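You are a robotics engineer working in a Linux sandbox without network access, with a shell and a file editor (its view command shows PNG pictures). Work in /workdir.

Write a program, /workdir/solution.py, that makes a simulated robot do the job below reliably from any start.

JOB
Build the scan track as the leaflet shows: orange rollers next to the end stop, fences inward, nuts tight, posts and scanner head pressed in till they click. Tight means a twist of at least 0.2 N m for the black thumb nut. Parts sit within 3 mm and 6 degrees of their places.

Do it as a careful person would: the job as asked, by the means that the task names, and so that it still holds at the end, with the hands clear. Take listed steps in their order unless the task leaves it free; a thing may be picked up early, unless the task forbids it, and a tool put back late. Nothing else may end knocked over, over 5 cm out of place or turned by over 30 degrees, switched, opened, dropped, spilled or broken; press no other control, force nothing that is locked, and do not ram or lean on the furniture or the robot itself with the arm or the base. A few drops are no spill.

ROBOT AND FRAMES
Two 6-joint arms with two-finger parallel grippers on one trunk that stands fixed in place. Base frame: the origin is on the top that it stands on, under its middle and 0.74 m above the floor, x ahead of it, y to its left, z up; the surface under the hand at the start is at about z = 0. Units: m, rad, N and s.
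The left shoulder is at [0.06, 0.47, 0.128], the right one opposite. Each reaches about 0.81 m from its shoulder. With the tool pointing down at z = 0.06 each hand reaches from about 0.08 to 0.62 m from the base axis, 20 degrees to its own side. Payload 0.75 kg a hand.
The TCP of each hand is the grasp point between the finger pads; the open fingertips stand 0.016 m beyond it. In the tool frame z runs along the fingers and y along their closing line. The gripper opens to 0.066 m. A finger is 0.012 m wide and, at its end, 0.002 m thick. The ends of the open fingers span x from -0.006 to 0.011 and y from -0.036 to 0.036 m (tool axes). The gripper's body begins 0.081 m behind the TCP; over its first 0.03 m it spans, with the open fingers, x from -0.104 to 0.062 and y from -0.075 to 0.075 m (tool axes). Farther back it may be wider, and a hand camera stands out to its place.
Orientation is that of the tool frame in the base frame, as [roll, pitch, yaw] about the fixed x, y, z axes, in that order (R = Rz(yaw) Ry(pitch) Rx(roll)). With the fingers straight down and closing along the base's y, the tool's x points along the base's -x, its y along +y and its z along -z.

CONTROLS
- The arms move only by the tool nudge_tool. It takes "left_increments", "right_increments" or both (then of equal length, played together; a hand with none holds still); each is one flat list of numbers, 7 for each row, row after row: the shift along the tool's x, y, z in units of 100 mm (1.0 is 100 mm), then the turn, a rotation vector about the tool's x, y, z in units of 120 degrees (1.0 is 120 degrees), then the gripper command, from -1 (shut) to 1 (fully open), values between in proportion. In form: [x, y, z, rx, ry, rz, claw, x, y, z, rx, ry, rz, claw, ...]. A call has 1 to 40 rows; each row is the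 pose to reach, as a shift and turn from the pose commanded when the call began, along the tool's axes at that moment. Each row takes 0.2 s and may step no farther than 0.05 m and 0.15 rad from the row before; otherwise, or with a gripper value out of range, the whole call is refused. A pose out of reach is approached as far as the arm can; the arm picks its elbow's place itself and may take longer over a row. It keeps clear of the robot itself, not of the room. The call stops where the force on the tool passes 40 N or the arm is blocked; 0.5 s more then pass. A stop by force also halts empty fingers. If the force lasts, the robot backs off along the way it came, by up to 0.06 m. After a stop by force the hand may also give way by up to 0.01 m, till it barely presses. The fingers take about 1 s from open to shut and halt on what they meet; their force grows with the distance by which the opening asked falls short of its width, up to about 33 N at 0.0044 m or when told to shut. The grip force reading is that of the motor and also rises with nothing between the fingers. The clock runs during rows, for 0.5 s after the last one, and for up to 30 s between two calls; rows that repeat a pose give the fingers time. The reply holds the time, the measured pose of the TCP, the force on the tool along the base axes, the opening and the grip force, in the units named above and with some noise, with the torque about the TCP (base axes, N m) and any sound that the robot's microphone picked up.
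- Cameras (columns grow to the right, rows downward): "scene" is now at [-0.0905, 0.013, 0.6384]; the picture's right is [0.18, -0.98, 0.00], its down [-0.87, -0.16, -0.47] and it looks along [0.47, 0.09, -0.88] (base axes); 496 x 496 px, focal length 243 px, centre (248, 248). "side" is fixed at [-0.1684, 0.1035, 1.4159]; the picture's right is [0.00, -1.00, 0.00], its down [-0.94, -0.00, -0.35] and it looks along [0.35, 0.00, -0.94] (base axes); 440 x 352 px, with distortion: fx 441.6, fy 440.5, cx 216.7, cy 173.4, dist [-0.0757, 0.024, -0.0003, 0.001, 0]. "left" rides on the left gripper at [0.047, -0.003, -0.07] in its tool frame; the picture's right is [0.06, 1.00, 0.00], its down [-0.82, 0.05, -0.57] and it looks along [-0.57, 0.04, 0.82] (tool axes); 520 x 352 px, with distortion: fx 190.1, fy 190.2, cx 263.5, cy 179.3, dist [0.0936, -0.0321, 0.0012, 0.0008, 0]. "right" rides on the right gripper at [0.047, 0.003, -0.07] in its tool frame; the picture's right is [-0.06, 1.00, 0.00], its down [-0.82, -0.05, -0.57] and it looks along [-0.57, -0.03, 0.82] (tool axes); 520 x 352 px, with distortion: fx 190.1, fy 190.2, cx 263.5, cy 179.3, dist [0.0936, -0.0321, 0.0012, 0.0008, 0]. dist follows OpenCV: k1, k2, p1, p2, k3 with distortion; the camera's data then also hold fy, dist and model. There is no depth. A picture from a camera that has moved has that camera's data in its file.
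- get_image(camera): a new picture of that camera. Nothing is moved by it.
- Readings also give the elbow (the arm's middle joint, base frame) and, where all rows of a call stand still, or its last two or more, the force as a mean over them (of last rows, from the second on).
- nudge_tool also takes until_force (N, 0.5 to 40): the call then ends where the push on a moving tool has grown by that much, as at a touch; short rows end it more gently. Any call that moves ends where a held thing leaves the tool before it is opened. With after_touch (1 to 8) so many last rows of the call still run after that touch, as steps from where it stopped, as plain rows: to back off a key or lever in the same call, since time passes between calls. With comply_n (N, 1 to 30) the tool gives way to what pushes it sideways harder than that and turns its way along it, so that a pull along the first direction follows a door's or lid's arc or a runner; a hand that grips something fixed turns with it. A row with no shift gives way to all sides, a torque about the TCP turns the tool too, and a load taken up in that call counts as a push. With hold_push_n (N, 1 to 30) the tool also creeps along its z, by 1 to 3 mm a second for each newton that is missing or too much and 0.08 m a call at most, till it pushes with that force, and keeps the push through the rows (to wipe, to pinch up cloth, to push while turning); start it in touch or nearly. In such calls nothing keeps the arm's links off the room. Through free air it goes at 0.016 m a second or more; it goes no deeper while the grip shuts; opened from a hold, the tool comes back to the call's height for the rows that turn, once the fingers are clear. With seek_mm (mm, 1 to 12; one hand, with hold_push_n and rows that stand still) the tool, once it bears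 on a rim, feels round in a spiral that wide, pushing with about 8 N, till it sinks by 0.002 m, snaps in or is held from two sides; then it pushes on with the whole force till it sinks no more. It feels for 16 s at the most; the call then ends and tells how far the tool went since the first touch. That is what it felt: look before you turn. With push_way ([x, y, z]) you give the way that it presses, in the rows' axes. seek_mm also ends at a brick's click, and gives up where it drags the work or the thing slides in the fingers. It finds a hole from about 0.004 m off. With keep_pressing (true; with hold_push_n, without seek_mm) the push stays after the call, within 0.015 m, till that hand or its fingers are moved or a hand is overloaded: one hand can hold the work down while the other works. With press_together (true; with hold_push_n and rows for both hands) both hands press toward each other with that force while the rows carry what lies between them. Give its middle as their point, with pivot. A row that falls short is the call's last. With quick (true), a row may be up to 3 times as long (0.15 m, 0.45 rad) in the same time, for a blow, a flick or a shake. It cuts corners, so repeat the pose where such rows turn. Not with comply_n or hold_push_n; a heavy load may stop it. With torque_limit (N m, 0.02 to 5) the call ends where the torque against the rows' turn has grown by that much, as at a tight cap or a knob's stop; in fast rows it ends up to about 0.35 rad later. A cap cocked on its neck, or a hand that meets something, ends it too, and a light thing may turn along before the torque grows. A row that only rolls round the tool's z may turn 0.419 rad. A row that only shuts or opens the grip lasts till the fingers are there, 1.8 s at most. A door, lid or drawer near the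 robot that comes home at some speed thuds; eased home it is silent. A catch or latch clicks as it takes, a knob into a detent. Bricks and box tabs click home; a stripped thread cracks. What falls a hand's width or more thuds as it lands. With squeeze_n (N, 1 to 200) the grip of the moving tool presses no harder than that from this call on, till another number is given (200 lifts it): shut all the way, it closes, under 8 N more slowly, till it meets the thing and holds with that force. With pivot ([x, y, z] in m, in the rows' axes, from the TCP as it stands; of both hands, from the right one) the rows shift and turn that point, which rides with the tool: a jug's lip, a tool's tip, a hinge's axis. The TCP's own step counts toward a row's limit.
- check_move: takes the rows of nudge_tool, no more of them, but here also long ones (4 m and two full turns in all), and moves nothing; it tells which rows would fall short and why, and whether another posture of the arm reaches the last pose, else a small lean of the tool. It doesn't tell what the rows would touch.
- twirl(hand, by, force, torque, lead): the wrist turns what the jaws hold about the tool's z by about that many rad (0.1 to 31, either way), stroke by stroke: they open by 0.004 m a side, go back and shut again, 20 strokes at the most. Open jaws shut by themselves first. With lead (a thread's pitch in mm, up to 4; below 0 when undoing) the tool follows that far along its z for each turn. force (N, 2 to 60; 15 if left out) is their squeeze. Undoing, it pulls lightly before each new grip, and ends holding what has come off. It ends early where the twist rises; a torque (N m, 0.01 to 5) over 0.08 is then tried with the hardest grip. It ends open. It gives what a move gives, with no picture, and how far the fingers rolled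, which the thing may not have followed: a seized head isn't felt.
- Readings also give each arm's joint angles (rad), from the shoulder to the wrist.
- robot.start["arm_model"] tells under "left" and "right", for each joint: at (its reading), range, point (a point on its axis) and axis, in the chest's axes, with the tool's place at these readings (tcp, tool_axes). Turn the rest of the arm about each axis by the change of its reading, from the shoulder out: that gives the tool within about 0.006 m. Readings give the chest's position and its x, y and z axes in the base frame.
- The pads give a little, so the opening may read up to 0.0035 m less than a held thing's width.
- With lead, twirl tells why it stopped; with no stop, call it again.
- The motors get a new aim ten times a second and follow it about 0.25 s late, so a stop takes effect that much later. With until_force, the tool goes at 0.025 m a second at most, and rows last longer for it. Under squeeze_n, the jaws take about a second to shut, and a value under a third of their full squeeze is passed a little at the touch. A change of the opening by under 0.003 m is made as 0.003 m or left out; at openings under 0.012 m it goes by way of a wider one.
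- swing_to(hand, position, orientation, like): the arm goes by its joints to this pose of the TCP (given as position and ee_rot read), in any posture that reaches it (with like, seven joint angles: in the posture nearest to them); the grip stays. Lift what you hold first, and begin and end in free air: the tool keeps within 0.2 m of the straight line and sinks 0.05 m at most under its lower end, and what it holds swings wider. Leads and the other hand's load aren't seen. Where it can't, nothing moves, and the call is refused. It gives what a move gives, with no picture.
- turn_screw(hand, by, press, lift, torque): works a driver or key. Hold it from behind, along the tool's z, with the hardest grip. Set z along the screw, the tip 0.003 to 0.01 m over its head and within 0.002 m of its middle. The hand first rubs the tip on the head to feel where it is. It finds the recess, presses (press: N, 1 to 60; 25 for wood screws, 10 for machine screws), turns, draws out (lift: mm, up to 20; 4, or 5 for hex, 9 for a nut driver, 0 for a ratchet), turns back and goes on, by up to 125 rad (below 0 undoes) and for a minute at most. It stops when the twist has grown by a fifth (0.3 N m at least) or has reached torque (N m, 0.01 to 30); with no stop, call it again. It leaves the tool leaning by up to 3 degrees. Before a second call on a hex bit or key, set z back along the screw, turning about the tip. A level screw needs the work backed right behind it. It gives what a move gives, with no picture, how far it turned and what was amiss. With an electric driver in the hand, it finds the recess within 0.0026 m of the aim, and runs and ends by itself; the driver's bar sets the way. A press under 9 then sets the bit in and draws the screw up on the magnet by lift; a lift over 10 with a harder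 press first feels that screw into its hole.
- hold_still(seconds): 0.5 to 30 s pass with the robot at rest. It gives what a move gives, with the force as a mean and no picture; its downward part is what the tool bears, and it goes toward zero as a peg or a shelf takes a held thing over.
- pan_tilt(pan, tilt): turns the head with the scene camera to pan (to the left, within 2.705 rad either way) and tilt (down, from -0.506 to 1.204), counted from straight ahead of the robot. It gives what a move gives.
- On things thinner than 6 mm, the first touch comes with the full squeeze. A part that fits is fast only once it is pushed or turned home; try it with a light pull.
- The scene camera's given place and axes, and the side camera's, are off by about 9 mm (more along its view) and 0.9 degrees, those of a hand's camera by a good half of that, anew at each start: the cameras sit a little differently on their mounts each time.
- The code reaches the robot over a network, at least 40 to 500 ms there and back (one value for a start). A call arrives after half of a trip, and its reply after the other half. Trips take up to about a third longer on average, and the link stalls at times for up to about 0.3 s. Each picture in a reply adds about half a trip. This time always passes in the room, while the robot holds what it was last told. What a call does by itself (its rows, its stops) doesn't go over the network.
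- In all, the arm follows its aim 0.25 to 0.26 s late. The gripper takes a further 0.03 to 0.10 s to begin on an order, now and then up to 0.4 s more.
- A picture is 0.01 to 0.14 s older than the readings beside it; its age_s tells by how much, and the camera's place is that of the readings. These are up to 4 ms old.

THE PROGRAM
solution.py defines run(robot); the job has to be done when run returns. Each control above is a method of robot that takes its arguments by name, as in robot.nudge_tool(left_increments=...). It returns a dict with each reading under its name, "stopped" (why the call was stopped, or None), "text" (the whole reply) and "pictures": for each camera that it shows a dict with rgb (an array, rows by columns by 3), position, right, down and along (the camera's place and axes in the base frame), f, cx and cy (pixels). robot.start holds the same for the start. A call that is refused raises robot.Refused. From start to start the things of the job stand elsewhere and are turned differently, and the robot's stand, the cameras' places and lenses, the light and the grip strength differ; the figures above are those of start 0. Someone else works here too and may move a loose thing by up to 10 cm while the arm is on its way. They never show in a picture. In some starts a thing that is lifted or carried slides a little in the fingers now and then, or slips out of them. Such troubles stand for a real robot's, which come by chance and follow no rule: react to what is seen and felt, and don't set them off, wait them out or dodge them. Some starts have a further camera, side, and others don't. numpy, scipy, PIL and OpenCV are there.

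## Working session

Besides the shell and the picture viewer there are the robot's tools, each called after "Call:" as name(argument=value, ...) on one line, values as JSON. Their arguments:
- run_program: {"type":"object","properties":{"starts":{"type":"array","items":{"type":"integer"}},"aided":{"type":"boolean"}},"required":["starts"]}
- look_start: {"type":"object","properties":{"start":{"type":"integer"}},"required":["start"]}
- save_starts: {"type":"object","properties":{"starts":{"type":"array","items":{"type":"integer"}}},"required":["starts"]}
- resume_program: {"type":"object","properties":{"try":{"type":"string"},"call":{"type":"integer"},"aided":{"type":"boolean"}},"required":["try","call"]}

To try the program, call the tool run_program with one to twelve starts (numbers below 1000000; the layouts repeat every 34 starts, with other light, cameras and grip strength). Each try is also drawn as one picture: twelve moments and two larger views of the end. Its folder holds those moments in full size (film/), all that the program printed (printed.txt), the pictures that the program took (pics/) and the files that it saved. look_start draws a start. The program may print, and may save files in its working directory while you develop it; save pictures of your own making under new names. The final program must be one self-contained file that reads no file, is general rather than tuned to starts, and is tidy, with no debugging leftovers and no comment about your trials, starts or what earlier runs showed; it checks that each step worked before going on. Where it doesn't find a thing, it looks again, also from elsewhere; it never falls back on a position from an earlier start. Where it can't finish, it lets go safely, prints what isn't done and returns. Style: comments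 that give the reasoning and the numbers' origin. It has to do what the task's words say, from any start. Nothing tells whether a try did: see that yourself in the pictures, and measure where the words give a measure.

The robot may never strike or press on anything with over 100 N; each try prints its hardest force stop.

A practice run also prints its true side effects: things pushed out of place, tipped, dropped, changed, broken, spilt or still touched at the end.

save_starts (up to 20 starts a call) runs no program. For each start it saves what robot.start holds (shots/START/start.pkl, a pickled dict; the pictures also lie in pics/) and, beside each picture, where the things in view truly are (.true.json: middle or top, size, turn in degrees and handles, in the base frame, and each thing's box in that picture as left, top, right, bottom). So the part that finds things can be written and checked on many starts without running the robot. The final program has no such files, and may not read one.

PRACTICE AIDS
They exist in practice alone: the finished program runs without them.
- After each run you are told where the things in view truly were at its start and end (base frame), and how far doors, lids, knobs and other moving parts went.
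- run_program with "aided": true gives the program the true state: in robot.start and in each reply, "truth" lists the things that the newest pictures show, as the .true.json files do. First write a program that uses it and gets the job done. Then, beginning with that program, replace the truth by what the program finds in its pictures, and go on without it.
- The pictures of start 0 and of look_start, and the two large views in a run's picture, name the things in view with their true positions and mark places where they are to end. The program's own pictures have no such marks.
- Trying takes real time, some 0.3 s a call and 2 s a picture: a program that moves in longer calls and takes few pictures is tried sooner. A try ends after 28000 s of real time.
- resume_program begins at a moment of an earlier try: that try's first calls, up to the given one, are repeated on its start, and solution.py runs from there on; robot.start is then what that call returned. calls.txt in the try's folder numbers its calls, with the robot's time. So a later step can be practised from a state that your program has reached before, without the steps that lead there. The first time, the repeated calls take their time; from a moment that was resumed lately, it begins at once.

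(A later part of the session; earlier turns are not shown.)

```bash
cd /workdir && wc -l src/*.py && ls dev runs
```

```text
   98 src/00_geometry.py
  223 src/10_arm.py
  316 src/20_vision.py
  270 src/30_kit.py
  209 src/40_bench.py
  145 src/45_plan.py
  159 src/50_survey.py
  330 src/60_job.py
  126 src/90_dev.py
 1876 total
dev:
C5.pkl
Ts.pkl
Ts2.pkl
base0.py
cal.pkl
col.py
e_cal.py
e_late.py
e_nut.py
e_post.py
exp8.py
f1.py
f2.py
fr1.py
fr2.py
fr3.py
h.py
k1.py
k2.py
k3.py
k4.py
k5.py
k6.py
kin0.py
lay.py
m1.py
m2.py
m3.py
t1.py
t2.py
t3.py
t4.py
t5.py
t5b.py
t_c.py
t_det.py
t_lag.py
t_nut.py
t_plan.py
vis0.py

runs:
003_start0
004_start0
005_start0
006_start16
006_start5
006_start8
007_start0
008_start0
009_start0
009_start19
009_start2
009_start23
010_start0
010_start2
011_start0
011_start5
011_start8
012_start8
013_start0
013_start5
013_start8
```

```bash
cd /workdir && cat src/00_geometry.py src/10_arm.py
```

```text
"""Builds the scan track in the leaflet's order.

The arms' readings are some degrees off, while the parts have about a millimetre of play. So both
arms are first calibrated on pictures of the track frame. Each part is then found by its colour,
measured by fitting its edges in a close picture, measured again in the fingers, lowered into its
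seat in small felt steps, and checked in one more picture.

Lengths are in mm and angles in rad; a pose is a 4x4 matrix, or a stack of them.
"""
import itertools
import re

import cv2
import numpy as np
from scipy.optimize import least_squares
from scipy.spatial import ConvexHull
from scipy.spatial.transform import Rotation

X, Y, Z = 0, 1, 2
DEG = np.pi / 180
UP = np.array([0.0, 0.0, 1.0])


class Trouble(Exception):
    """A step that did not work out."""


# ---------------------------------------------------------------------------------- geometry

def turn(axis, angle):
    angle = np.asarray(angle, float)
    pose = np.tile(np.eye(4), angle.shape + (1, 1))
    i, j = (axis + 1) % 3, (axis + 2) % 3
    pose[..., i, i] = pose[..., j, j] = np.cos(angle)
    pose[..., j, i] = np.sin(angle)
    pose[..., i, j] = -np.sin(angle)
    return pose


def shift(x=0.0, y=0.0, z=0.0):
    x, y, z = np.broadcast_arrays(x, y, z)
    pose = np.tile(np.eye(4), x.shape + (1, 1))
    pose[..., :3, 3] = np.stack([x, y, z], -1)
    return pose


def invert(pose):
    return np.linalg.inv(pose)


def apply(pose, points):
    return points @ np.swapaxes(pose[..., :3, :3], -1, -2) + pose[..., None, :3, 3]


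def from_step(step):
    """The pose of a step: a shift and a rotation vector, six numbers."""
    step = np.asarray(step, float)
    pose = shift(step[..., 0], step[..., 1], step[..., 2])
    pose[..., :3, :3] = Rotation.from_rotvec(step[..., 3:]).as_matrix()
    return pose


def step_between(start, end):
    """The step from one pose to another, along the axes of the first."""
    pose = invert(start) @ end
    return np.concatenate([pose[..., :3, 3], Rotation.from_matrix(pose[..., :3, :3]).as_rotvec()], -1)


def norm(vectors):
    return np.linalg.norm(vectors, axis=-1)


def apart(first, second):
    return norm(first[..., :3, 3] - second[..., :3, 3])


def raised(pose, height):
    return shift(z=height) @ pose


def doubt(pose, side, height, yaw, tilt):
    """Covariance of a step from the pose, given deviations about the room's axes (mm, degrees)."""
    axes = np.kron(np.eye(2), pose[:3, :3].T)
    return axes @ np.diag(np.square([side, side, height, tilt * DEG, tilt * DEG, yaw * DEG])) @ axes.T


def lattice(*axes):
    return np.array(list(itertools.product(*axes)), float)


def spread(low, high, pitch):
    """Evenly spaced values from low to high, no more than about a pitch apart."""
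    count = int(round((high - low) / pitch)) + 1
    return np.linspace(low, high, count) if count > 1 else np.array([(low + high) / 2])


# The tool with its fingers down, closing along y; the hand's camera is on the tool's +x side.
DOWN = turn(Y, np.pi)


# -------------------------------------------------------------------------------------- arms

# The chain of the arm model in the start readings: each joint's offset from the last, and its axis.
CHAIN = (((0, 0, 0), Z), ((0, 0, 0), Y), ((59.55, 0, 300), Y), ((0, 0, 300), Z), ((0, 0, 0), Y), ((0, 0, 0), Z))
WRIST_TO_TCP = 199.7
UPPER_ARM, FOREARM = np.hypot(59.55, 300), 300.0
STRAIGHT_ELBOW = np.arctan2(59.55, 300)
# Inside the joints' ranges, and off the two singular postures (straight elbow, straight wrist).
LOWEST_JOINTS = np.array([-2.2, -1.2, STRAIGHT_ELBOW + 0.24, -1.7, 0.3, -2.9])
HIGHEST_JOINTS = np.array([2.2, 1.17, 2.75, 1.7, 2.14, 2.9])
OPEN = 66.0
STIFFNESS = np.array([43, 265, 227, 10, 90, 10])       # N m/rad: each joint's torque against its lag, as measured
# How far an arm differs from its model, as deviations: joint zeros, the foot's shift and tilt,
# and the camera's seat. They follow from the errors that the robot's description states.
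ARM_DOUBT = np.array([3 * DEG] * 6 + [5.0] * 3 + [0.5 * DEG] * 2 + [5.0] * 3 + [0.4 * DEG] * 3)


def link_poses(foot, joints):
    """The pose after each joint, and last that of the tool."""
    poses = [foot]
    for index, (offset, axis) in enumerate(CHAIN):
        poses.append(poses[-1] @ shift(*offset) @ turn(axis, joints[..., index]))
    return poses[1:] + [poses[-1] @ shift(z=WRIST_TO_TCP)]


def solve_joints(foot, tool):
    """The joints for a tool pose, elbow up. Out of reach, the elbow comes out straight."""
    axes = np.tensordot(invert(foot)[:3], tool, (1, -2))       # the tool's axes and place, seen from the foot
    wrist = axes[..., 3] - WRIST_TO_TCP * axes[..., 2]
    waist, out, up = np.arctan2(wrist[1], wrist[0]), np.hypot(wrist[0], wrist[1]), wrist[2]
    bend = np.arccos(np.clip((out ** 2 + up ** 2 - UPPER_ARM ** 2 - FOREARM ** 2) / (2 * UPPER_ARM * FOREARM), -1, 1))
    lean = np.arctan2(out, up) - np.arctan2(FOREARM * np.sin(bend), UPPER_ARM + FOREARM * np.cos(bend))
    # Undo the waist's turn and the forearm's slope; what is left is the wrist's.
    cos, sin = np.cos(waist)[..., None], np.sin(waist)[..., None]
    ahead, y = cos * axes[0] + sin * axes[1], cos * axes[1] - sin * axes[0]
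    cos, sin = np.cos(lean + bend)[..., None], np.sin(lean + bend)[..., None]
    x, z = cos * ahead - sin * axes[2], sin * ahead + cos * axes[2]
    return np.stack([waist, lean - STRAIGHT_ELBOW, bend + STRAIGHT_ELBOW, np.arctan2(y[..., 2], x[..., 2]),
                     np.arccos(np.clip(z[..., 2], -1, 1)), np.arctan2(z[..., 1], -z[..., 0])], -1)


def camera_pose(data):
    left, _, right = np.linalg.svd(np.array([data["right"], data["down"], data["along"]]).T)
    pose = shift(*(1000 * np.array(data["position"])))
    pose[:3, :3] = left @ right
    return pose


class Arm:
    """One arm. "Joints" are always as the motors read them; "tool" and "camera" are true poses."""

    def __init__(self, robot, hand):
        self.robot, self.hand = robot, hand
        self.side = 1 if hand == "left" else -1
        chest = np.array(robot.start["chest position"])
        self.foot = shift(*(1000 * (chest + robot.start["arm_model"][hand]["point"][1])))
        self.error = np.zeros(len(ARM_DOUBT))
        self.clicks = 0                     # how many were heard while this arm moved
        self.read(robot.start)
        self.mount = invert(self.read_pose) @ camera_pose(robot.start["pictures"][hand])
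        self.aim = self.joints.copy()       # the commanded joints, from which rows are counted
        self.aim_known, self.stopped = False, None
        self.opening = OPEN                 # the commanded opening
        # How far the aim must lead each joint to move it backward or forward, against friction
        # and sag. These are first guesses from the stated sag; every fine move refines them.
        self.lead = np.array([[-0.3, -1.3, -1.1, -0.3, -0.2, -0.3], [0.3, -0.2, -0.1, 0.3, 0.2, 0.3]]) * DEG
        # Waist turned outward and hand high: clear of the work, the other arm and the head's view.
        self.parking = np.array([0.3 * self.side, -0.2, 1.75, 0.0, 1.6, 0.0])

    def read(self, reply):
        self.reply = reply
        self.clicks += len(re.findall("heard:.*(snap|click)", reply.get("text", "")))
        self.read_pose = shift(*(1000 * np.array(reply[self.hand + "_position"])))
        self.read_pose[:3, :3] = Rotation.from_euler("xyz", reply[self.hand + "_ee_rot"]).as_matrix()
        self.joints = solve_joints(self.foot, self.read_pose)
        self.gap = 1000 * reply[self.hand + "_finger_gap"]
        self.force = np.array(reply.get(self.hand + "_mean force", reply[self.hand + "_contact_force"]))
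        self.twist = -np.dot(reply[self.hand + "_torque"], self.read_pose[:3, Z])       # N m against a forward roll

    def true_foot(self, error):
        return self.foot @ from_step(np.r_[error[6:11], 0])

    def links(self, joints, error=None):
        error = self.error if error is None else error
        return link_poses(self.true_foot(error), joints + error[:6])

    def tool(self, joints=None):
        return self.links(self.joints if joints is None else joints)[-1]

    @property
    def pose(self):
        return self.tool()

    def camera(self, joints=None, error=None):
        error = self.error if error is None else error
        return self.links(self.joints if joints is None else joints, error)[-1] @ self.mount @ from_step(error[11:])

    def solve(self, tool):
        """The joints that put the tool at a pose, and whether they are allowed."""
        true = solve_joints(self.true_foot(self.error), tool)
        joints = true - self.error[:6]
        allowed = ((joints >= LOWEST_JOINTS) & (joints <= HIGHEST_JOINTS)).all(-1)
        return joints, allowed & (true[..., 2] > STRAIGHT_ELBOW + 0.1)

    def solve_leaning(self, tool):
        """The joints for the TCP's place, with the tool leant toward the shoulder as far as need be."""
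        way = tool[:3, 3] - self.foot[:3, 3]
        pivot = shift(*tool[:3, 3]) @ turn(Z, np.arctan2(way[1], way[0]))
        joints, allowed = self.solve(pivot @ turn(Y, -np.arange(60) * DEG) @ invert(pivot) @ tool)
        return joints[allowed.argmax()] if allowed.any() else None

    def jacobian(self):
        poses = self.links(self.joints)
        axes = np.array([pose[:3, axis] for pose, (_, axis) in zip(poses, CHAIN)])
        levers = poses[-1][:3, 3] - np.array([pose[:3, 3] for pose in poses[:-1]])
        return np.hstack([np.cross(axes, levers), axes]).T

    def play(self, aims, rest=1, pace=1.0, **options):
        """Command the joints through these aims and rest there for some rows; False if it was stopped."""
        rows = []
        for start, end in zip([self.aim] + list(aims), aims):
            for count in itertools.count(1):
                joints = np.linspace(start, end, count + 1)
                tools = link_poses(self.foot, joints)[-1]
                steps = step_between(tools[:-1], tools[1:])
                # A row may step 50 mm and 0.15 rad.
                if norm(steps[:, :3]).max() < 47 * pace and norm(steps[:, 3:]).max() < 0.145 * pace:
                    break
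            rows.extend(joints[1:])
        rows.extend([rows[-1]] * rest)
        for first in range(0, len(rows), 40):
            joints = np.array([self.aim] + rows[first:first + 40])
            tools = link_poses(self.foot, joints)[-1]
            steps = step_between(tools[0], tools[1:]) / np.repeat([100, 120 * DEG], 3)
            increments = np.c_[steps, np.full(len(steps), 2 * self.opening / OPEN - 1)]
            if not self.nudge(increments, joints[-1], **options):
                return False
        return True

    def nudge(self, rows, aim, **options):
        self.read(self.robot.nudge_tool(**{self.hand + "_increments": rows.ravel().tolist()}, **options))
        self.aim = aim
        self.stopped = self.reply["stopped"] or ("out of reach" if "out of reach" in self.reply["text"] else None)
        if self.stopped:
            self.aim, self.aim_known = self.joints.copy(), False     # the command now lies about where the tool is
        return not self.stopped

    def roll(self, wrist, step=0.41, **options):
        """Turn only the last joint, to this angle; False if it was stopped. Such a row may turn 0.419 rad."""
        angle = wrist - self.aim[5]
        rows = np.zeros((min(int(abs(angle) / step) + 2, 40), 7))
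        rows[:, 5] = np.minimum(np.arange(1, len(rows) + 1) / (len(rows) - 1), 1) * angle / (120 * DEG)
        rows[:, 6] = 2 * self.opening / OPEN - 1
        return self.nudge(rows, np.r_[self.aim[:5], wrist], **options)

    def press(self, newtons):
        """Bear down harder by this much. Each joint winds up by its share, so that the force is upright."""
        return self.play([self.aim - newtons * self.jacobian()[Z] / 1000 / STIFFNESS], rest=2)

    def relax(self):
        self.play([self.joints + self.lead.mean(0)])

    def fix_aim(self):
        """In free air, make the commanded pose known again: only swing_to takes an absolute one."""
        if not self.aim_known:
            aim = np.clip(self.joints + self.lead.mean(0), LOWEST_JOINTS, HIGHEST_JOINTS)
            tool = link_poses(self.foot, aim)[-1]
            like = np.insert(aim * [-self.side, 1, 1, -self.side, 1, -self.side], 2, 0)
            try:
                self.read(self.robot.swing_to(
                    hand=self.hand, position=(tool[:3, 3] / 1000).tolist(),
                    orientation=Rotation.from_matrix(tool[:3, :3]).as_euler("xyz").tolist(), like=like.tolist()))
            except self.robot.Refused:
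                return
            self.aim, self.aim_known = aim, not self.reply["stopped"]

    def sweep(self, path, pace):
        """A coarse move through free air."""
        # Each corner is given twice, or the arm would cut it.
        if not self.play(np.repeat(path, 2, 0) + self.lead.mean(0), 0, pace):
            raise Trouble(f"the {self.hand} arm was stopped on its way: {self.stopped}")

    def glide(self, tool, learn=True, rest=1, **options):
        """A fine, straight move. The aim leads each joint by its friction; False if it was stopped."""
        start = self.tool()
        way = step_between(start, tool)
        count = int(max(norm(way[:3]) / 12, norm(way[3:]) / 0.05)) + 1
        path, _ = self.solve(start @ from_step(np.linspace(0, 1, count + 1)[1:, None] * way))
        if np.abs(path[-1] - self.joints).max() > 1.0 or apart(self.tool(path[-1]), tool) > 3:
            raise Trouble(f"the {self.hand} arm cannot reach on in a straight line")
        travel = path[-1] - self.joints
        forward, each = (travel > 0).astype(int), np.arange(6)
        moving = np.abs(travel) > 0.06 * DEG      # less than this the motors do not resolve
        lead = np.where(moving, self.lead[forward, each], np.clip(self.aim - self.joints, *self.lead))
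        if not self.play(list(path + lead), rest, **options):
            return False
        if learn:
            short = np.clip(np.where(moving, path[-1] - self.joints, 0), -DEG, DEG)
            self.lead[forward, each] += 0.7 * short
            self.lead[1 - forward, each] += 0.3 * short
            self.lead.sort(0)
        return True

    def settle(self, tool, point=(0, 0, 0), within=0.8, tries=4):
        """Glide to a pose until a point that rides on the tool is over its place; gives the miss."""
        point = np.array([point], float)
        for _ in range(tries):
            if not self.glide(tool):
                raise Trouble(f"the {self.hand} hand met something: {self.stopped}")
            miss = (apply(self.tool(), point) - apply(tool, point))[0]
            if norm(miss[:2]) < within and abs(miss[2]) < 2 * within:
                break
        return miss

    def set_fingers(self, opening):
        self.opening = float(np.clip(opening, 0, OPEN))
        return self.play([self.aim])

    def grips(self, width):
        """Whether the fingers are shut on something of this width. The pads give by up to 3.5 mm."""
        return self.opening == 0 and -4.5 < self.gap - width < 4
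```

```bash
cd /workdir && cat src/30_kit.py src/40_bench.py
```

```text
# ----------------------------------------------------------------------------------- the kit
# All sizes were measured on the parts, by fitting these shapes to calibrated pictures.

SLOTS = -159 + 48 * np.arange(7)        # the rollers' pockets along the frame; +x is the end stop's end
STOP_SLOT, MIDDLE = 169, -15            # the rails and the posts' ears are centred on MIDDLE
WALL_TOP, WALL_LINE, EAR_TOP, EAR_LINE, AXLES = 40, 76, 27.5, 106, 33
STUDS = lattice((MIDDLE - 120, MIDDLE + 120), (-WALL_LINE, WALL_LINE))
TRAY_PLACES, TRAY_AXLES, STAND_PLACES = 46 * np.arange(-3, 4), 24, (-62, 0, 62)
RAIL_BASE, POST_SHOULDER, BEAM_SOCKET, STAND_TOP = 5, 114.5, 16, 19.5
FINGERTIP, NUT_GRASP = 16, 20           # beyond the TCP; and the TCP over a nut's foot, which keeps the tips clear
HALF_TURNS = turn(Z, [0, np.pi])
ALL_ROUND = turn(Z, np.arange(24) * 15 * DEG)
ROLLER_SEATS = shift(SLOTS, 0, AXLES) @ turn(Z, np.pi / 2)


class Kind:
    """What all things of one kind share."""

    has_ends = False            # whether a half turn makes a difference
    rests = [np.eye(4)]         # how it can lie on the table
    alike = np.eye(4)[None]     # turns that leave it the same
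    most_turned = np.pi         # how far it may be turned from the base's axes
    easy_tilt = 20 * DEG        # a tilt of the tool that does little harm at its seat
    skews = []                  # turns (degrees about its axes) that the closing fingers may give it
    shelves, table_cost = [], 0.0       # places on the frame to set it down at; what the table costs, if it will do
    probes = np.zeros((1, 3))   # points that tell whether it sits in its seat
    wrist = (0.0, 2.0)          # the wrist's angle at the seat: best within the second number of the first
    pressed = None              # how it is pressed home, if it is
    least_found = 0.12          # scores below which it counts as not found, or not measured
    least_fit = 0.25

    def __init__(self, name, **traits):
        self.name, self.shape, self.patches = name, Shape(), []
        vars(self).update(traits)

    def paint(self, colour, weight, *axes):
        """Points that show a colour, or with a negative weight, points around it that do not."""
        self.patches.append((colour, weight, lattice(*axes) if len(axes) == 3 else axes[0]))

    def overlap(self, pose, others):
        """Whether the origins of other poses lie within this one's outline, seen from above."""
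        corners = np.array([middle + side * (half + radius + 5) for middle, half, radius in self.shape.blocks for side in (1, -1)])
        offset = (others[..., :3, 3] - pose[:3, 3]) * [1, 1, 0] @ pose[:3, :3]
        return ((offset > corners.min(0)) & (offset < corners.max(0))).all(-1)


def circle(radius, height, count=12):
    angles = np.arange(count) * 2 * np.pi / count
    return np.c_[radius * np.cos(angles), radius * np.sin(angles), np.full(count, height)]


def grasps(places, tilts, depth=0.0, yaw=0.0):
    """Tool poses in a part's frame: over each place, tilted about the closing line, held off by depth."""
    return np.array([shift(*place) @ turn(Z, yaw) @ turn(Y, tilt * DEG) @ DOWN @ shift(z=-depth)
                     for place in places for tilt in tilts])


def pressing(name, height, width, spare):
    """A push with the fingers' ends on a face at this height; tilted, they bear on it with one edge."""
    tilts = np.arange(-30, 31, 5)
    kind = Kind(name, alike=ALL_ROUND, width=width, spare=spare, best_grasp=(0, 0, height + FINGERTIP))
    kind.grasps = shift(z=height) @ turn(Y, tilts * DEG) @ DOWN @ shift(np.interp(tilts, (-10, 10), (-8, 1)), 0, -FINGERTIP)
    return kind


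def make_frame():
    kind = Kind("frame", has_ends=True, rests=[shift(z=5)], least_found=0.2, least_fit=0.3)      # on 5 mm feet
    shape, top = kind.shape, WALL_TOP
    for x in (-185, 185):
        shape.line((x, -64, 1.5), (x, 64, 1.5))
        shape.line((x, -88, 0), (x, 88, 0))
    shape.block((-185, -88, 0), (185, 88, 2))
    for side in (1, -1):
        inner, line, outer = 64 * side, WALL_LINE * side, 88 * side
        shape.solid(lattice((-185, 185), (line, outer), (0, top)))
        shape.block((-185, inner, 0), (185, outer, top))
        shape.line((-185, outer, 0), (-185, outer, top), (185, outer, top), (185, outer, 0), (-185, outer, 0))
        for x in (-185, 185):
            shape.line((x, outer, top), (x, inner, top), (x, inner, 1.5))
        last, last_lip = -185, -185
        for x, half, bottom in [(x, 4.4, 29) for x in SLOTS] + [(STOP_SLOT, 3.5, 3)]:
            lip = half + 2      # each pocket's mouth has a 2 mm chamfer
            tooth = ((last, 0), (last, top - 2), (last_lip, top), (x - lip, top), (x - half, top - 2), (x - half, 0))
            shape.solid([(u, y, z) for y in (inner, line) for u, z in tooth])
            shape.solid(lattice((x - half, x + half), (inner, line), (0, bottom)))
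            shape.line((last_lip, inner, top), (x - lip, inner, top), (x - lip, line, top), (x + lip, line, top), (x + lip, inner, top))
            shape.line((x - half, line, top - 2), (x - half, inner, top - 2), (x - half, inner, bottom),
                       (x + half, inner, bottom), (x + half, inner, top - 2), (x + half, line, top - 2))
            last, last_lip = x + half, x + lip
        shape.solid(lattice((last_lip, 185), (inner, line), (0, top)))
        shape.line((last_lip, inner, top), (185, inner, top))
        shape.box((MIDDLE - 16, outer, 0), (MIDDLE + 16, 122 * side, EAR_TOP))
        shape.ring((MIDDLE, EAR_LINE * side, EAR_TOP), 5)
    for x, y in STUDS:
        shape.rod((x, y, top), 3, 14.5)
    kind.paint("blue", 1, spread(-175, 175, 35), (-80, -40, 0, 40, 80), [2])
    kind.paint("blue", -0.5, (-205, 205), spread(-60, 60, 30), [0])
    return kind


def make_roller(colour):
    """Its axis is x. It is held a little off its middle, so that the hand's camera sees one end."""
    kind = Kind(colour + " roller", rests=[shift(z=14)], width=28, spare=9, first_touch=11)
    kind.shape.rod((-60.5, 0, 0), 14, 121, X)
    kind.shape.rod((-74.5, 0, 0), 3.8, 149, X)
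    kind.paint(colour, 1, spread(-54, 54, 12), (-7, 0, 7), [0])
    kind.alike = (HALF_TURNS[:, None] @ turn(X, np.arange(-40, 41, 5) * DEG)).reshape(-1, 4, 4)
    kind.grasps = grasps(lattice((-25, -12, 0, 15, 28), [0], [0]), range(-30, 31, 5), depth=6)
    kind.best_grasp, kind.probes = (-15, 0, 6), lattice((-70, 70), [0], [0])
    kind.shelves, kind.table_cost = ROLLER_SEATS, 15.0      # on the table it might roll away
    return kind


def make_stop():
    kind = Kind("end stop", alike=HALF_TURNS, width=20, spare=14, first_touch=38)
    kind.shape.box((-10, -61.25, 0), (10, 61.25, 66))
    for side in (1, -1):
        kind.shape.box((-3, 61.25 * side, 1.5), (3, 74.5 * side, 38))
    kind.paint("red", 1, (-7, 7), spread(-56, 56, 16), spread(6, 62, 14))
    kind.grasps = grasps(lattice([0], (-35, -15, 0, 15, 35), [56]), range(-40, 41, 5), yaw=np.pi / 2)
    kind.best_grasp, kind.probes = (0, -15, 56), lattice([0], (-68, 68), [38])
    kind.skews = [(0, roll, yaw) for roll in (-10, 0, 10) for yaw in range(-45, 46, 15)]
    return kind


def make_rail():
    """Its length is x; the fence stands on the +y edge and is what the fingers hold."""
    kind = Kind("rail", has_ends=True, width=6, spare=16, first_touch=15)
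    shape = kind.shape
    shape.box((-165, -12, 0), (165, 12, RAIL_BASE))
    for x in (-120, 120):
        shape.ring((x, 0, RAIL_BASE), 4.5)
    fence = ((-85, RAIL_BASE), (-70, 30), (70, 30), (85, RAIL_BASE))
    for y in (6, 12):
        shape.line(*[(x, y, z) for x, z in fence])
    shape.solid([(x, y, z) for x, z in fence for y in (6, 12)])
    shape.block((-80, 6, 0), (80, 12, 30))
    kind.paint("yellow", 0.6, spread(-158, 158, 20), (-7, 7), [3])
    kind.paint("yellow", 0.4, spread(-65, 65, 13), [9], (15, 26))
    one_way = grasps(lattice(range(-60, 61, 20), [9], [26]), range(-35, 36, 5))
    kind.grasps = np.r_[one_way, one_way @ turn(Z, np.pi)]
    kind.best_grasp, kind.probes = (0, 9, 26), lattice((-120, 120), [0], [0])
    kind.skews = [(roll, 0, 0) for roll in range(-20, 21, 5)]
    kind.shelves = shift(MIDDLE - 8, [-20, 0, 20], AXLES + 14)[:, None] @ HALF_TURNS       # along the rollers' tops
    kind.shelves = kind.shelves.reshape(-1, 4, 4)
    return kind


def make_nut():
    kind = Kind("nut", alike=ALL_ROUND, easy_tilt=1.1 * DEG, width=25.5, spare=12, first_touch=9.5)
    kind.wrist = (-2.3, 0.3)                # wound back, so that the first stroke is a long one
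    kind.shape.rod((0, 0, 3), 12.7, 10)     # twelve-sided; its hub lies hidden below
    kind.shape.block((-6, -6, 0), (6, 6, 3))
    kind.shape.ring((0, 0, 13), 4.1)
    kind.paint("black", 1, np.r_[circle(8, 11), circle(8, 5)])
    kind.paint("black", -1, circle(26, 6))
    kind.grasps = grasps([(0, 0, NUT_GRASP)], (-30, -20, -10, -4, 0, 4, 10, 20, 30))
    kind.best_grasp = (0, 0, NUT_GRASP)
    return kind


def make_post():
    """Its origin is where it bears on the stand or the ear; a peg lies below, the beam's pin on top."""
    kind = Kind("post", alike=ALL_ROUND, table_cost=None, width=16, spare=18, first_touch=16, least_fit=0.2)
    kind.shape.rod((0, 0, 0), 8, POST_SHOULDER)
    kind.shape.rod((0, 0, POST_SHOULDER), 4.8, 15, rims=(1,))
    kind.paint("steel", 1, [0], [0], spread(5, 110, 8))
    kind.grasps = grasps([(0, 0, 85)], range(-60, 61, 5))
    kind.best_grasp, kind.probes = (0, 0, 85), lattice([0], [0], (0, 60))
    # The smooth post slides through the fingers at about 20 N. Shut on the pin, they bear on its shoulder.
    kind.pressed = pressing("post", POST_SHOULDER + 2, width=9.6, spare=16)
    return kind


def make_beam():
    kind = Kind("beam", alike=HALF_TURNS, width=32, spare=14, first_touch=16)
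    kind.shape.box((-122, -16, 0), (122, 16, 10))
    kind.shape.rod((0, 0, 10), 12.5, BEAM_SOCKET - 10)
    kind.shape.ring((0, 0, BEAM_SOCKET), 8)
    for x in (-EAR_LINE, EAR_LINE):
        kind.shape.ring((x, 0, 10), 5.5)
    kind.paint("black", 1, np.r_[spread(-116, -24, 13), spread(24, 116, 13)], (-10, 10), [6])
    kind.paint("black", -1, spread(-130, 130, 26), (-30, 30), [5])
    kind.grasps = grasps(lattice(range(-60, 61, 20), [0], [18]), range(-40, 41, 5))
    kind.best_grasp, kind.probes = (0, 0, 18), lattice((-EAR_LINE, EAR_LINE), [0], [0])
    return kind


def make_head():
    """Its origin is where it bears on the stand or the socket; its spigot lies below."""
    kind = Kind("scanner head", alike=ALL_ROUND, table_cost=None, width=42, spare=14, first_touch=14)
    kind.shape.rod((0, 0, 0), 21, 27.5)
    kind.shape.ring((0, 0, 29.5), 8.3)
    kind.paint("green", 0.5, circle(3, 30, 6))
    kind.paint("white", 0.5, circle(15, 27))
    kind.grasps = grasps([(0, 0, 14)], range(-55, 56, 5), depth=5)
    kind.best_grasp = (0, 0, 14)
    kind.pressed = pressing("scanner head", 27.5 + 2, width=0, spare=26)       # open, to either side of its lamp
    return kind


def make_tray(filled):
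    """The rollers' tray; its length is x. It is looked for with its rollers in it."""
    kind = Kind("tray")
    for side in (1, -1):
        kind.shape.box((-152, 64 * side, 0), (152, 74 * side, 27))
    kind.shape.box((-152, -64, 0), (152, 64, 4))
    for x in TRAY_PLACES if filled else ():
        kind.shape.rod((x, -60.5, TRAY_AXLES), 14, 121, Y)
    kind.paint("wood", 0.7, spread(-146, 146, 15), (-70, 70), [22])
    kind.paint("wood", 0.3, (-148, 148), (-70, 70), (8, 22))
    kind.paint("wood", -0.4, (-166, 166), (-70, 70), [14])
    kind.paint("table", -0.6, spread(-140, 140, 23), (-50, 0, 50), [15])
    return kind


def make_stand(filled):
    """The stand of the posts and the scanner head; its length is y. It is looked for with them in it."""
    kind = Kind("stand")
    kind.shape.box((-22, -80, 0), (22, 80, STAND_TOP))
    kind.paint("wood", 0.7, (-17, 17), (-74, -48, -36, 36, 48, 74), [12])
    kind.paint("wood", -0.7, (-55, 55), spread(-80, 80, 40), [10])
    if filled:
        kind.shape.rod((0, 0, STAND_TOP), 21, 27.5)
        kind.shape.ring((0, 0, STAND_TOP + 29.5), 8.3)
        for y in STAND_PLACES[::2]:
            kind.shape.rod((0, y, STAND_TOP), 8, POST_SHOULDER, rims=())
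        kind.paint("green", 0.3, circle(3, STAND_TOP + 30, 6))
    return kind


def make_leaflet():
    """An A3 sheet that leans back by 30 degrees; z runs up the sheet and +x into its prop."""
    kind = Kind("leaflet", rests=[turn(Y, 30.5 * DEG)], most_turned=0.7, least_found=0.1)
    kind.shape.line((0, -210, 0), (0, -210, 297), (0, 210, 297), (0, 210, 0), (0, -210, 0))
    for z in (95, 181, 266):
        kind.shape.line((0, -202, z), (0, 202, z))
    for y in (-101, 0, 101):
        kind.shape.line((0, y, 95), (0, y, 266))
    kind.shape.block((0, -210, 0), (100, 210, 297))
    # The frame as drawn in the first step, bare paper around it, and the red end in three later views.
    kind.paint("blue", 0.5, np.array([(0, y, 216 + 0.25 * (y - 150) + z) for y in range(120, 181, 15) for z in (-8, 8)]))
    kind.paint("blue", -0.5, [0], (120, 150, 180), (176, 280))
    kind.paint("red", 0.5, np.array([(0, -185, 218), (0, -187, 226), (0, -16, 34), (0, -8, 26), (0, -170, 35), (0, -170, 55)]))
    return kind


FRAME, STEEL, ORANGE, STOP = make_frame(), make_roller("steel"), make_roller("orange"), make_stop()
RAIL, NUT, POST, BEAM, HEAD = make_rail(), make_nut(), make_post(), make_beam(), make_head()
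TRAY, FULL_TRAY, STAND, FULL_STAND = make_tray(False), make_tray(True), make_stand(False), make_stand(True)
LEAFLET = make_leaflet()

# The leaflet's steps in its order: each kind with its seats on the frame. A rail's fence faces inward.
BEAM_SEAT = shift(MIDDLE, 0, EAR_TOP + POST_SHOULDER) @ turn(Z, np.pi / 2)
STEPS = ((STEEL, ROLLER_SEATS[:5]), (ORANGE, ROLLER_SEATS[5:]), (STOP, [shift(STOP_SLOT, 0, 2)]),
         (RAIL, shift(MIDDLE, [-WALL_LINE, WALL_LINE], WALL_TOP) @ HALF_TURNS),
         (NUT, shift(*STUDS.T, WALL_TOP + RAIL_BASE)), (POST, shift(MIDDLE, [-EAR_LINE, EAR_LINE], EAR_TOP)),
         (BEAM, [BEAM_SEAT]), (HEAD, [BEAM_SEAT @ shift(z=BEAM_SOCKET)]))

# A finger's cross-sections, from pictures at several openings: z, x from and to, and thickness.
FINGER = np.array([(FINGERTIP, -2, 9.5, 2), (-12, -9, 15, 12), (-40, -17, 21.5, 23), (-48, -20, 28, 25),
                   (-61, -23, 26, 25), (-68, -23, 22, 25)])


def finger_solids(gap):
    return [np.array([(x, side * (gap / 2 + y), z) for z, low, high, thickness in pair
                      for x in (low, high) for y in (max(0, -0.07 * z), thickness)])
            for side in (1, -1) for pair in zip(FINGER[:-1], FINGER[1:])]


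# --------------------------------------------------------------------------------- the bench

# Deviations (side, height, yaw, tilt) of a thing that lies flat where an overview showed it, of one
# that was just measured or set down, and of one that may have come to rest on something else.
AT_REST, JUST_SEEN, ASKEW = (5, 1.5, 2.5, 0.4), (2, 1.5, 1.5, 0.4), (5, 5, 4, 4)


class Part:
    """A thing on the bench. Its pose is kept relative to its carrier: another part, an arm or none."""

    def __init__(self, kind, pose, carrier=None):
        self.kind, self.seated = kind, False
        self.doubt = AT_REST        # how well its pose is known
        self.failures = []          # the arms and grasps that have not worked
        self.put(pose, carrier)

    def put(self, pose, carrier):
        self.carrier = carrier
        self.local = invert(carrier.pose) @ pose if carrier else pose

    @property
    def pose(self):
        return self.carrier.pose @ self.local if self.carrier else self.local

    def update(self, pose):
        self.put(pose, self.carrier)


def balls(radius, *axes):
    centres = lattice(*axes)
    return np.c_[centres, np.full(len(centres), radius)]


# The hand as balls (x, y, z, radius), from its stated size and from pictures: the fingers' slide,
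# the two camera housings, and the wrist. The forearm's balls are given from the wrist back.
HAND_BALLS = np.r_[balls(16, (-24, 0, 24), spread(-64, 64, 18), [-93]), balls(19, (-91, -69, -47), (-12, 12), (-96, -112)),
                   balls(15, (43, 53), [0], (-73, -87)), balls(38, [0], [0], (-135, -165)), balls(58, [0], [0], [-200])]
FOREARM_BALLS = balls(42, [0], [0], spread(-300, -60, 40))


def hand_balls(gap, held=None):
    """The hand with its fingers, and with what it holds, given as (shape, pose in the tool's frame)."""
    heights = np.array([FINGERTIP, 9, 3, -4, -12, -21, -30, -40, -48, -58, -68])
    low, high, thickness = (np.interp(-heights, -FINGER[:, 0], FINGER[:, k]) for k in (1, 2, 3))
    fingers = [(x, side * (gap / 2 + y), heights[k], 0) for k in range(len(heights)) for side in (1, -1)
               for x in (low[k], (low[k] + high[k]) / 2, high[k]) for y in (0, thickness[k])]
    return np.r_[HAND_BALLS, fingers, shape_balls(*held) if held else np.zeros((0, 4))]


def shape_balls(shape, pose):
    some = np.concatenate([balls(radius, *[spread(m - h, m + h, 15) if h < 7 else np.linspace(m - h, m + h, 2 + int(h / 8))
                                           for m, h in zip(middle, half)]) for middle, half, radius in shape.blocks])
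    return np.c_[apply(pose, some[:, :3]), some[:, 3]]


class Obstacles:
    """The rounded boxes of some things, given as (shape, pose), and the table."""

    def __init__(self, things):
        blocks = [(invert(pose @ shift(*middle)), half, radius) for shape, pose in things for middle, half, radius in shape.blocks]
        self.frames, self.halves, self.radii = map(np.array, zip(*blocks))

    def distances(self, points, some=slice(None)):
        frames = self.frames[some, :3]
        out = np.abs(frames[..., :3] @ points.T + frames[..., 3:]) - self.halves[some, :, None]
        return np.sqrt((np.maximum(out, 0) ** 2).sum(1)) + np.minimum(out.max(1), 0) - self.radii[some, None]

    def clearance(self, centres, radii, table=True):
        """For each set of balls, the least distance to anything; more than 80 mm is not told exactly."""
        least = []
        for each in np.reshape(centres, (-1, len(radii), 3)):
            middle = each.mean(0, keepdims=True)
            near = self.distances(middle)[:, 0] < (norm(each - middle) + radii).max() + 80
            least.append(min((self.distances(each, near) - radii).min(initial=80),
                             (each[:, 2] - radii).min() if table else np.inf))
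        return np.array(least)


def arm_balls(arm, joints, hand):
    links = arm.links(joints)
    return (np.concatenate([apply(links[-1], hand[:, :3]), apply(links[3], FOREARM_BALLS[:, :3])], -2),
            np.r_[hand[:, 3], FOREARM_BALLS[:, 3]])


def within_reach(points):
    """Where the job's things can lie: ahead of the trunk, between the arms' feet and their reach."""
    return (points[:, 0] > -70) & (points[:, 0] < 760) & (np.abs(points[:, 1]) < 600)


class Bench:
    """What is known of the things on the table, and moves that keep clear of them."""

    def __init__(self, robot):
        self.robot = robot
        self.arms = [Arm(robot, hand) for hand in ("left", "right")]
        self.parts, self.greys = [], {}
        self.wary = False           # whether something lies at an unknown place
        self.scene_error = np.eye(4)
        self.anywhere = Shape()     # the layer that a lost part may lie in
        self.anywhere.block((-1000, -1000, -500), (1000, 1000, 70))
        # The head's pole, which leans back, and the arms' feet, as the pictures show them.
        self.trunk = Shape()
        self.trunk.rod((0, 0, -45), 45, 90)
        for z in range(60, 600, 80):
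            self.trunk.block((-0.2 * z - 30, -22, z - 55), (-0.2 * z + 30, 22, z + 55), 15)
        for arm in self.arms:
            for half, height in (((102, 45), 20), ((45, 102), 20), ((76, 76), 20)):
                self.trunk.box(np.r_[arm.foot[:2, 3] - half, 0], np.r_[arm.foot[:2, 3] + half, height])
            self.trunk.rod(np.r_[arm.foot[:2, 3], -70], 70, 260)

    def of_kind(self, *kinds):
        return [part for part in self.parts if part.kind in kinds]

    def held_by(self, arm):
        return next((part for part in self.parts if part.carrier is arm), None)

    def others(self, *left_out):
        return [(part.kind.shape, part.pose) for part in self.parts if part not in left_out]

    def obstacles(self, *left_out):
        return Obstacles(self.others(*left_out) + [(self.trunk, np.eye(4))] + [(self.anywhere, np.eye(4))] * self.wary)

    def picture(self, camera):
        data = self.robot.get_image(camera=camera)["pictures"][camera]
        arm = next((arm for arm in self.arms if arm.hand == camera), None)
        if arm:
            arm.joints = solve_joints(arm.foot, camera_pose(data) @ invert(arm.mount))
            picture = Picture(data, arm.camera())
            picture.hide(arm.pose, finger_solids(arm.gap), 4)
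        else:
            picture = Picture(data, camera_pose(data) @ (self.scene_error if camera == "scene" else np.eye(4)))
            cube = lattice(*[(-0.8, 0.8)] * 3)
            picture.hide(np.eye(4), [middle + (half + 0.8 * radius) * cube / 0.8 for middle, half, radius in self.trunk.blocks
                                     if middle[2] < 50], 0)
            for each in self.arms:
                centres, radii = arm_balls(each, each.joints, np.r_[HAND_BALLS, balls(25, [0], (-40, 40), (-10, -50))])
                picture.hide(np.eye(4), [centre + radius * cube for centre, radius in zip(centres, radii)], 3)
        if camera not in self.greys:
            self.greys[camera] = picture.table_grey()
        picture.grey = self.greys[camera]
        return picture

    def route(self, arm, goal):
        """Joints to pass on the way to the goal: straight if that is clear, else over the lowest clear detour."""
        part = self.held_by(arm)
        hand = hand_balls(max(arm.gap, arm.opening), part and (part.kind.shape, part.local))
        obstacles = self.obstacles(part)
        ends = np.array([arm.joints, goal])
        tools = arm.tool(ends)
        room = obstacles.clearance(*arm_balls(arm, ends, hand))

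        def shortfalls(path):
            """By how much a path misses the clearance it should have, and the clearance it must have."""
            joints = np.concatenate([np.linspace(a, b, 3 + int(np.abs(b - a).max() / 0.04))
                                     for a, b in zip([arm.joints] + path, path)])
            clear = obstacles.clearance(*arm_balls(arm, joints, hand))
            # 30 mm cover the sag and the cut corners well; the ends may be tighter, as they are.
            from_ends = apart(arm.tool(joints)[:, None], tools)
            return [(np.minimum(most, (room - 2 + slope * from_ends).min(1)) - clear).max() for most, slope in ((30, 0.3), (12, 0.1))]

        def paths():
            yield [goal]
            climbs = []
            for lift in (0, 35, 70, 110, 160, 220):
                tops = [arm.solve_leaning(raised(tool, tools[:, 2, 3].max() + lift - tool[2, 3])) for tool in tools]
                if all(top is not None for top in tops):
                    climbs.append(tops)
                    yield tops + [goal]
            random = np.random.default_rng(0)
            for _ in range(60 if climbs else 0):
                up, down = climbs[random.integers(len(climbs))]
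                via = up + random.uniform(size=6) * (down - up) + random.normal(size=6) * [0.25, 0.25, 0.25, 0.1, 0.2, 0.6]
                yield [up, np.clip(via, LOWEST_JOINTS, HIGHEST_JOINTS), down, goal]

        tried = []
        for path in paths():
            wished, needed = shortfalls(path)
            if wished <= 0:
                return path
            if needed <= 0:
                tried.append((wished + 0.1 * len(tried), path))
        if not tried:
            raise Trouble(f"no clear way for the {arm.hand} arm")
        return min(tried, key=lambda entry: entry[0])[1]

    def travel(self, arm, goal):
        """Bring an arm to these joints through free air, with the other one out of the way."""
        for other in self.arms:
            if other is not arm:
                self.park(other)
        arm.fix_aim()
        arm.sweep(self.route(arm, goal), 0.6 if self.held_by(arm) else 1.0)

    def park(self, arm):
        if np.abs(arm.joints - arm.parking).max() > 0.1:
            arm.fix_aim()
            arm.sweep(self.route(arm, arm.parking), 1.0)

    def viewpoints(self, arm, targets, nearest, farthest):
        """Postures of all sorts, well clear of everything, that point the hand's camera at one target each."""
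        random, count = np.random.default_rng(0), len(targets)
        cameras = (turn(Z, random.uniform(-np.pi, np.pi, count)) @ turn(Y, random.uniform(-0.6, 0.9, count))
                   @ turn(X, random.uniform(-0.5, 0.5, count)) @ DOWN @ arm.mount)
        cameras[:, :3, 3] = targets - cameras[:, :3, 2] * random.uniform(nearest, farthest, (count, 1))
        joints, allowed = arm.solve(cameras @ invert(arm.mount))
        joints = joints[allowed & (arm.tool(joints)[:, 2, 3] > 150) & (cameras[:, 2, 2] < -0.7)][:200]
        return joints[self.obstacles().clearance(*arm_balls(arm, joints, hand_balls(OPEN))) > 70] if len(joints) else joints
```

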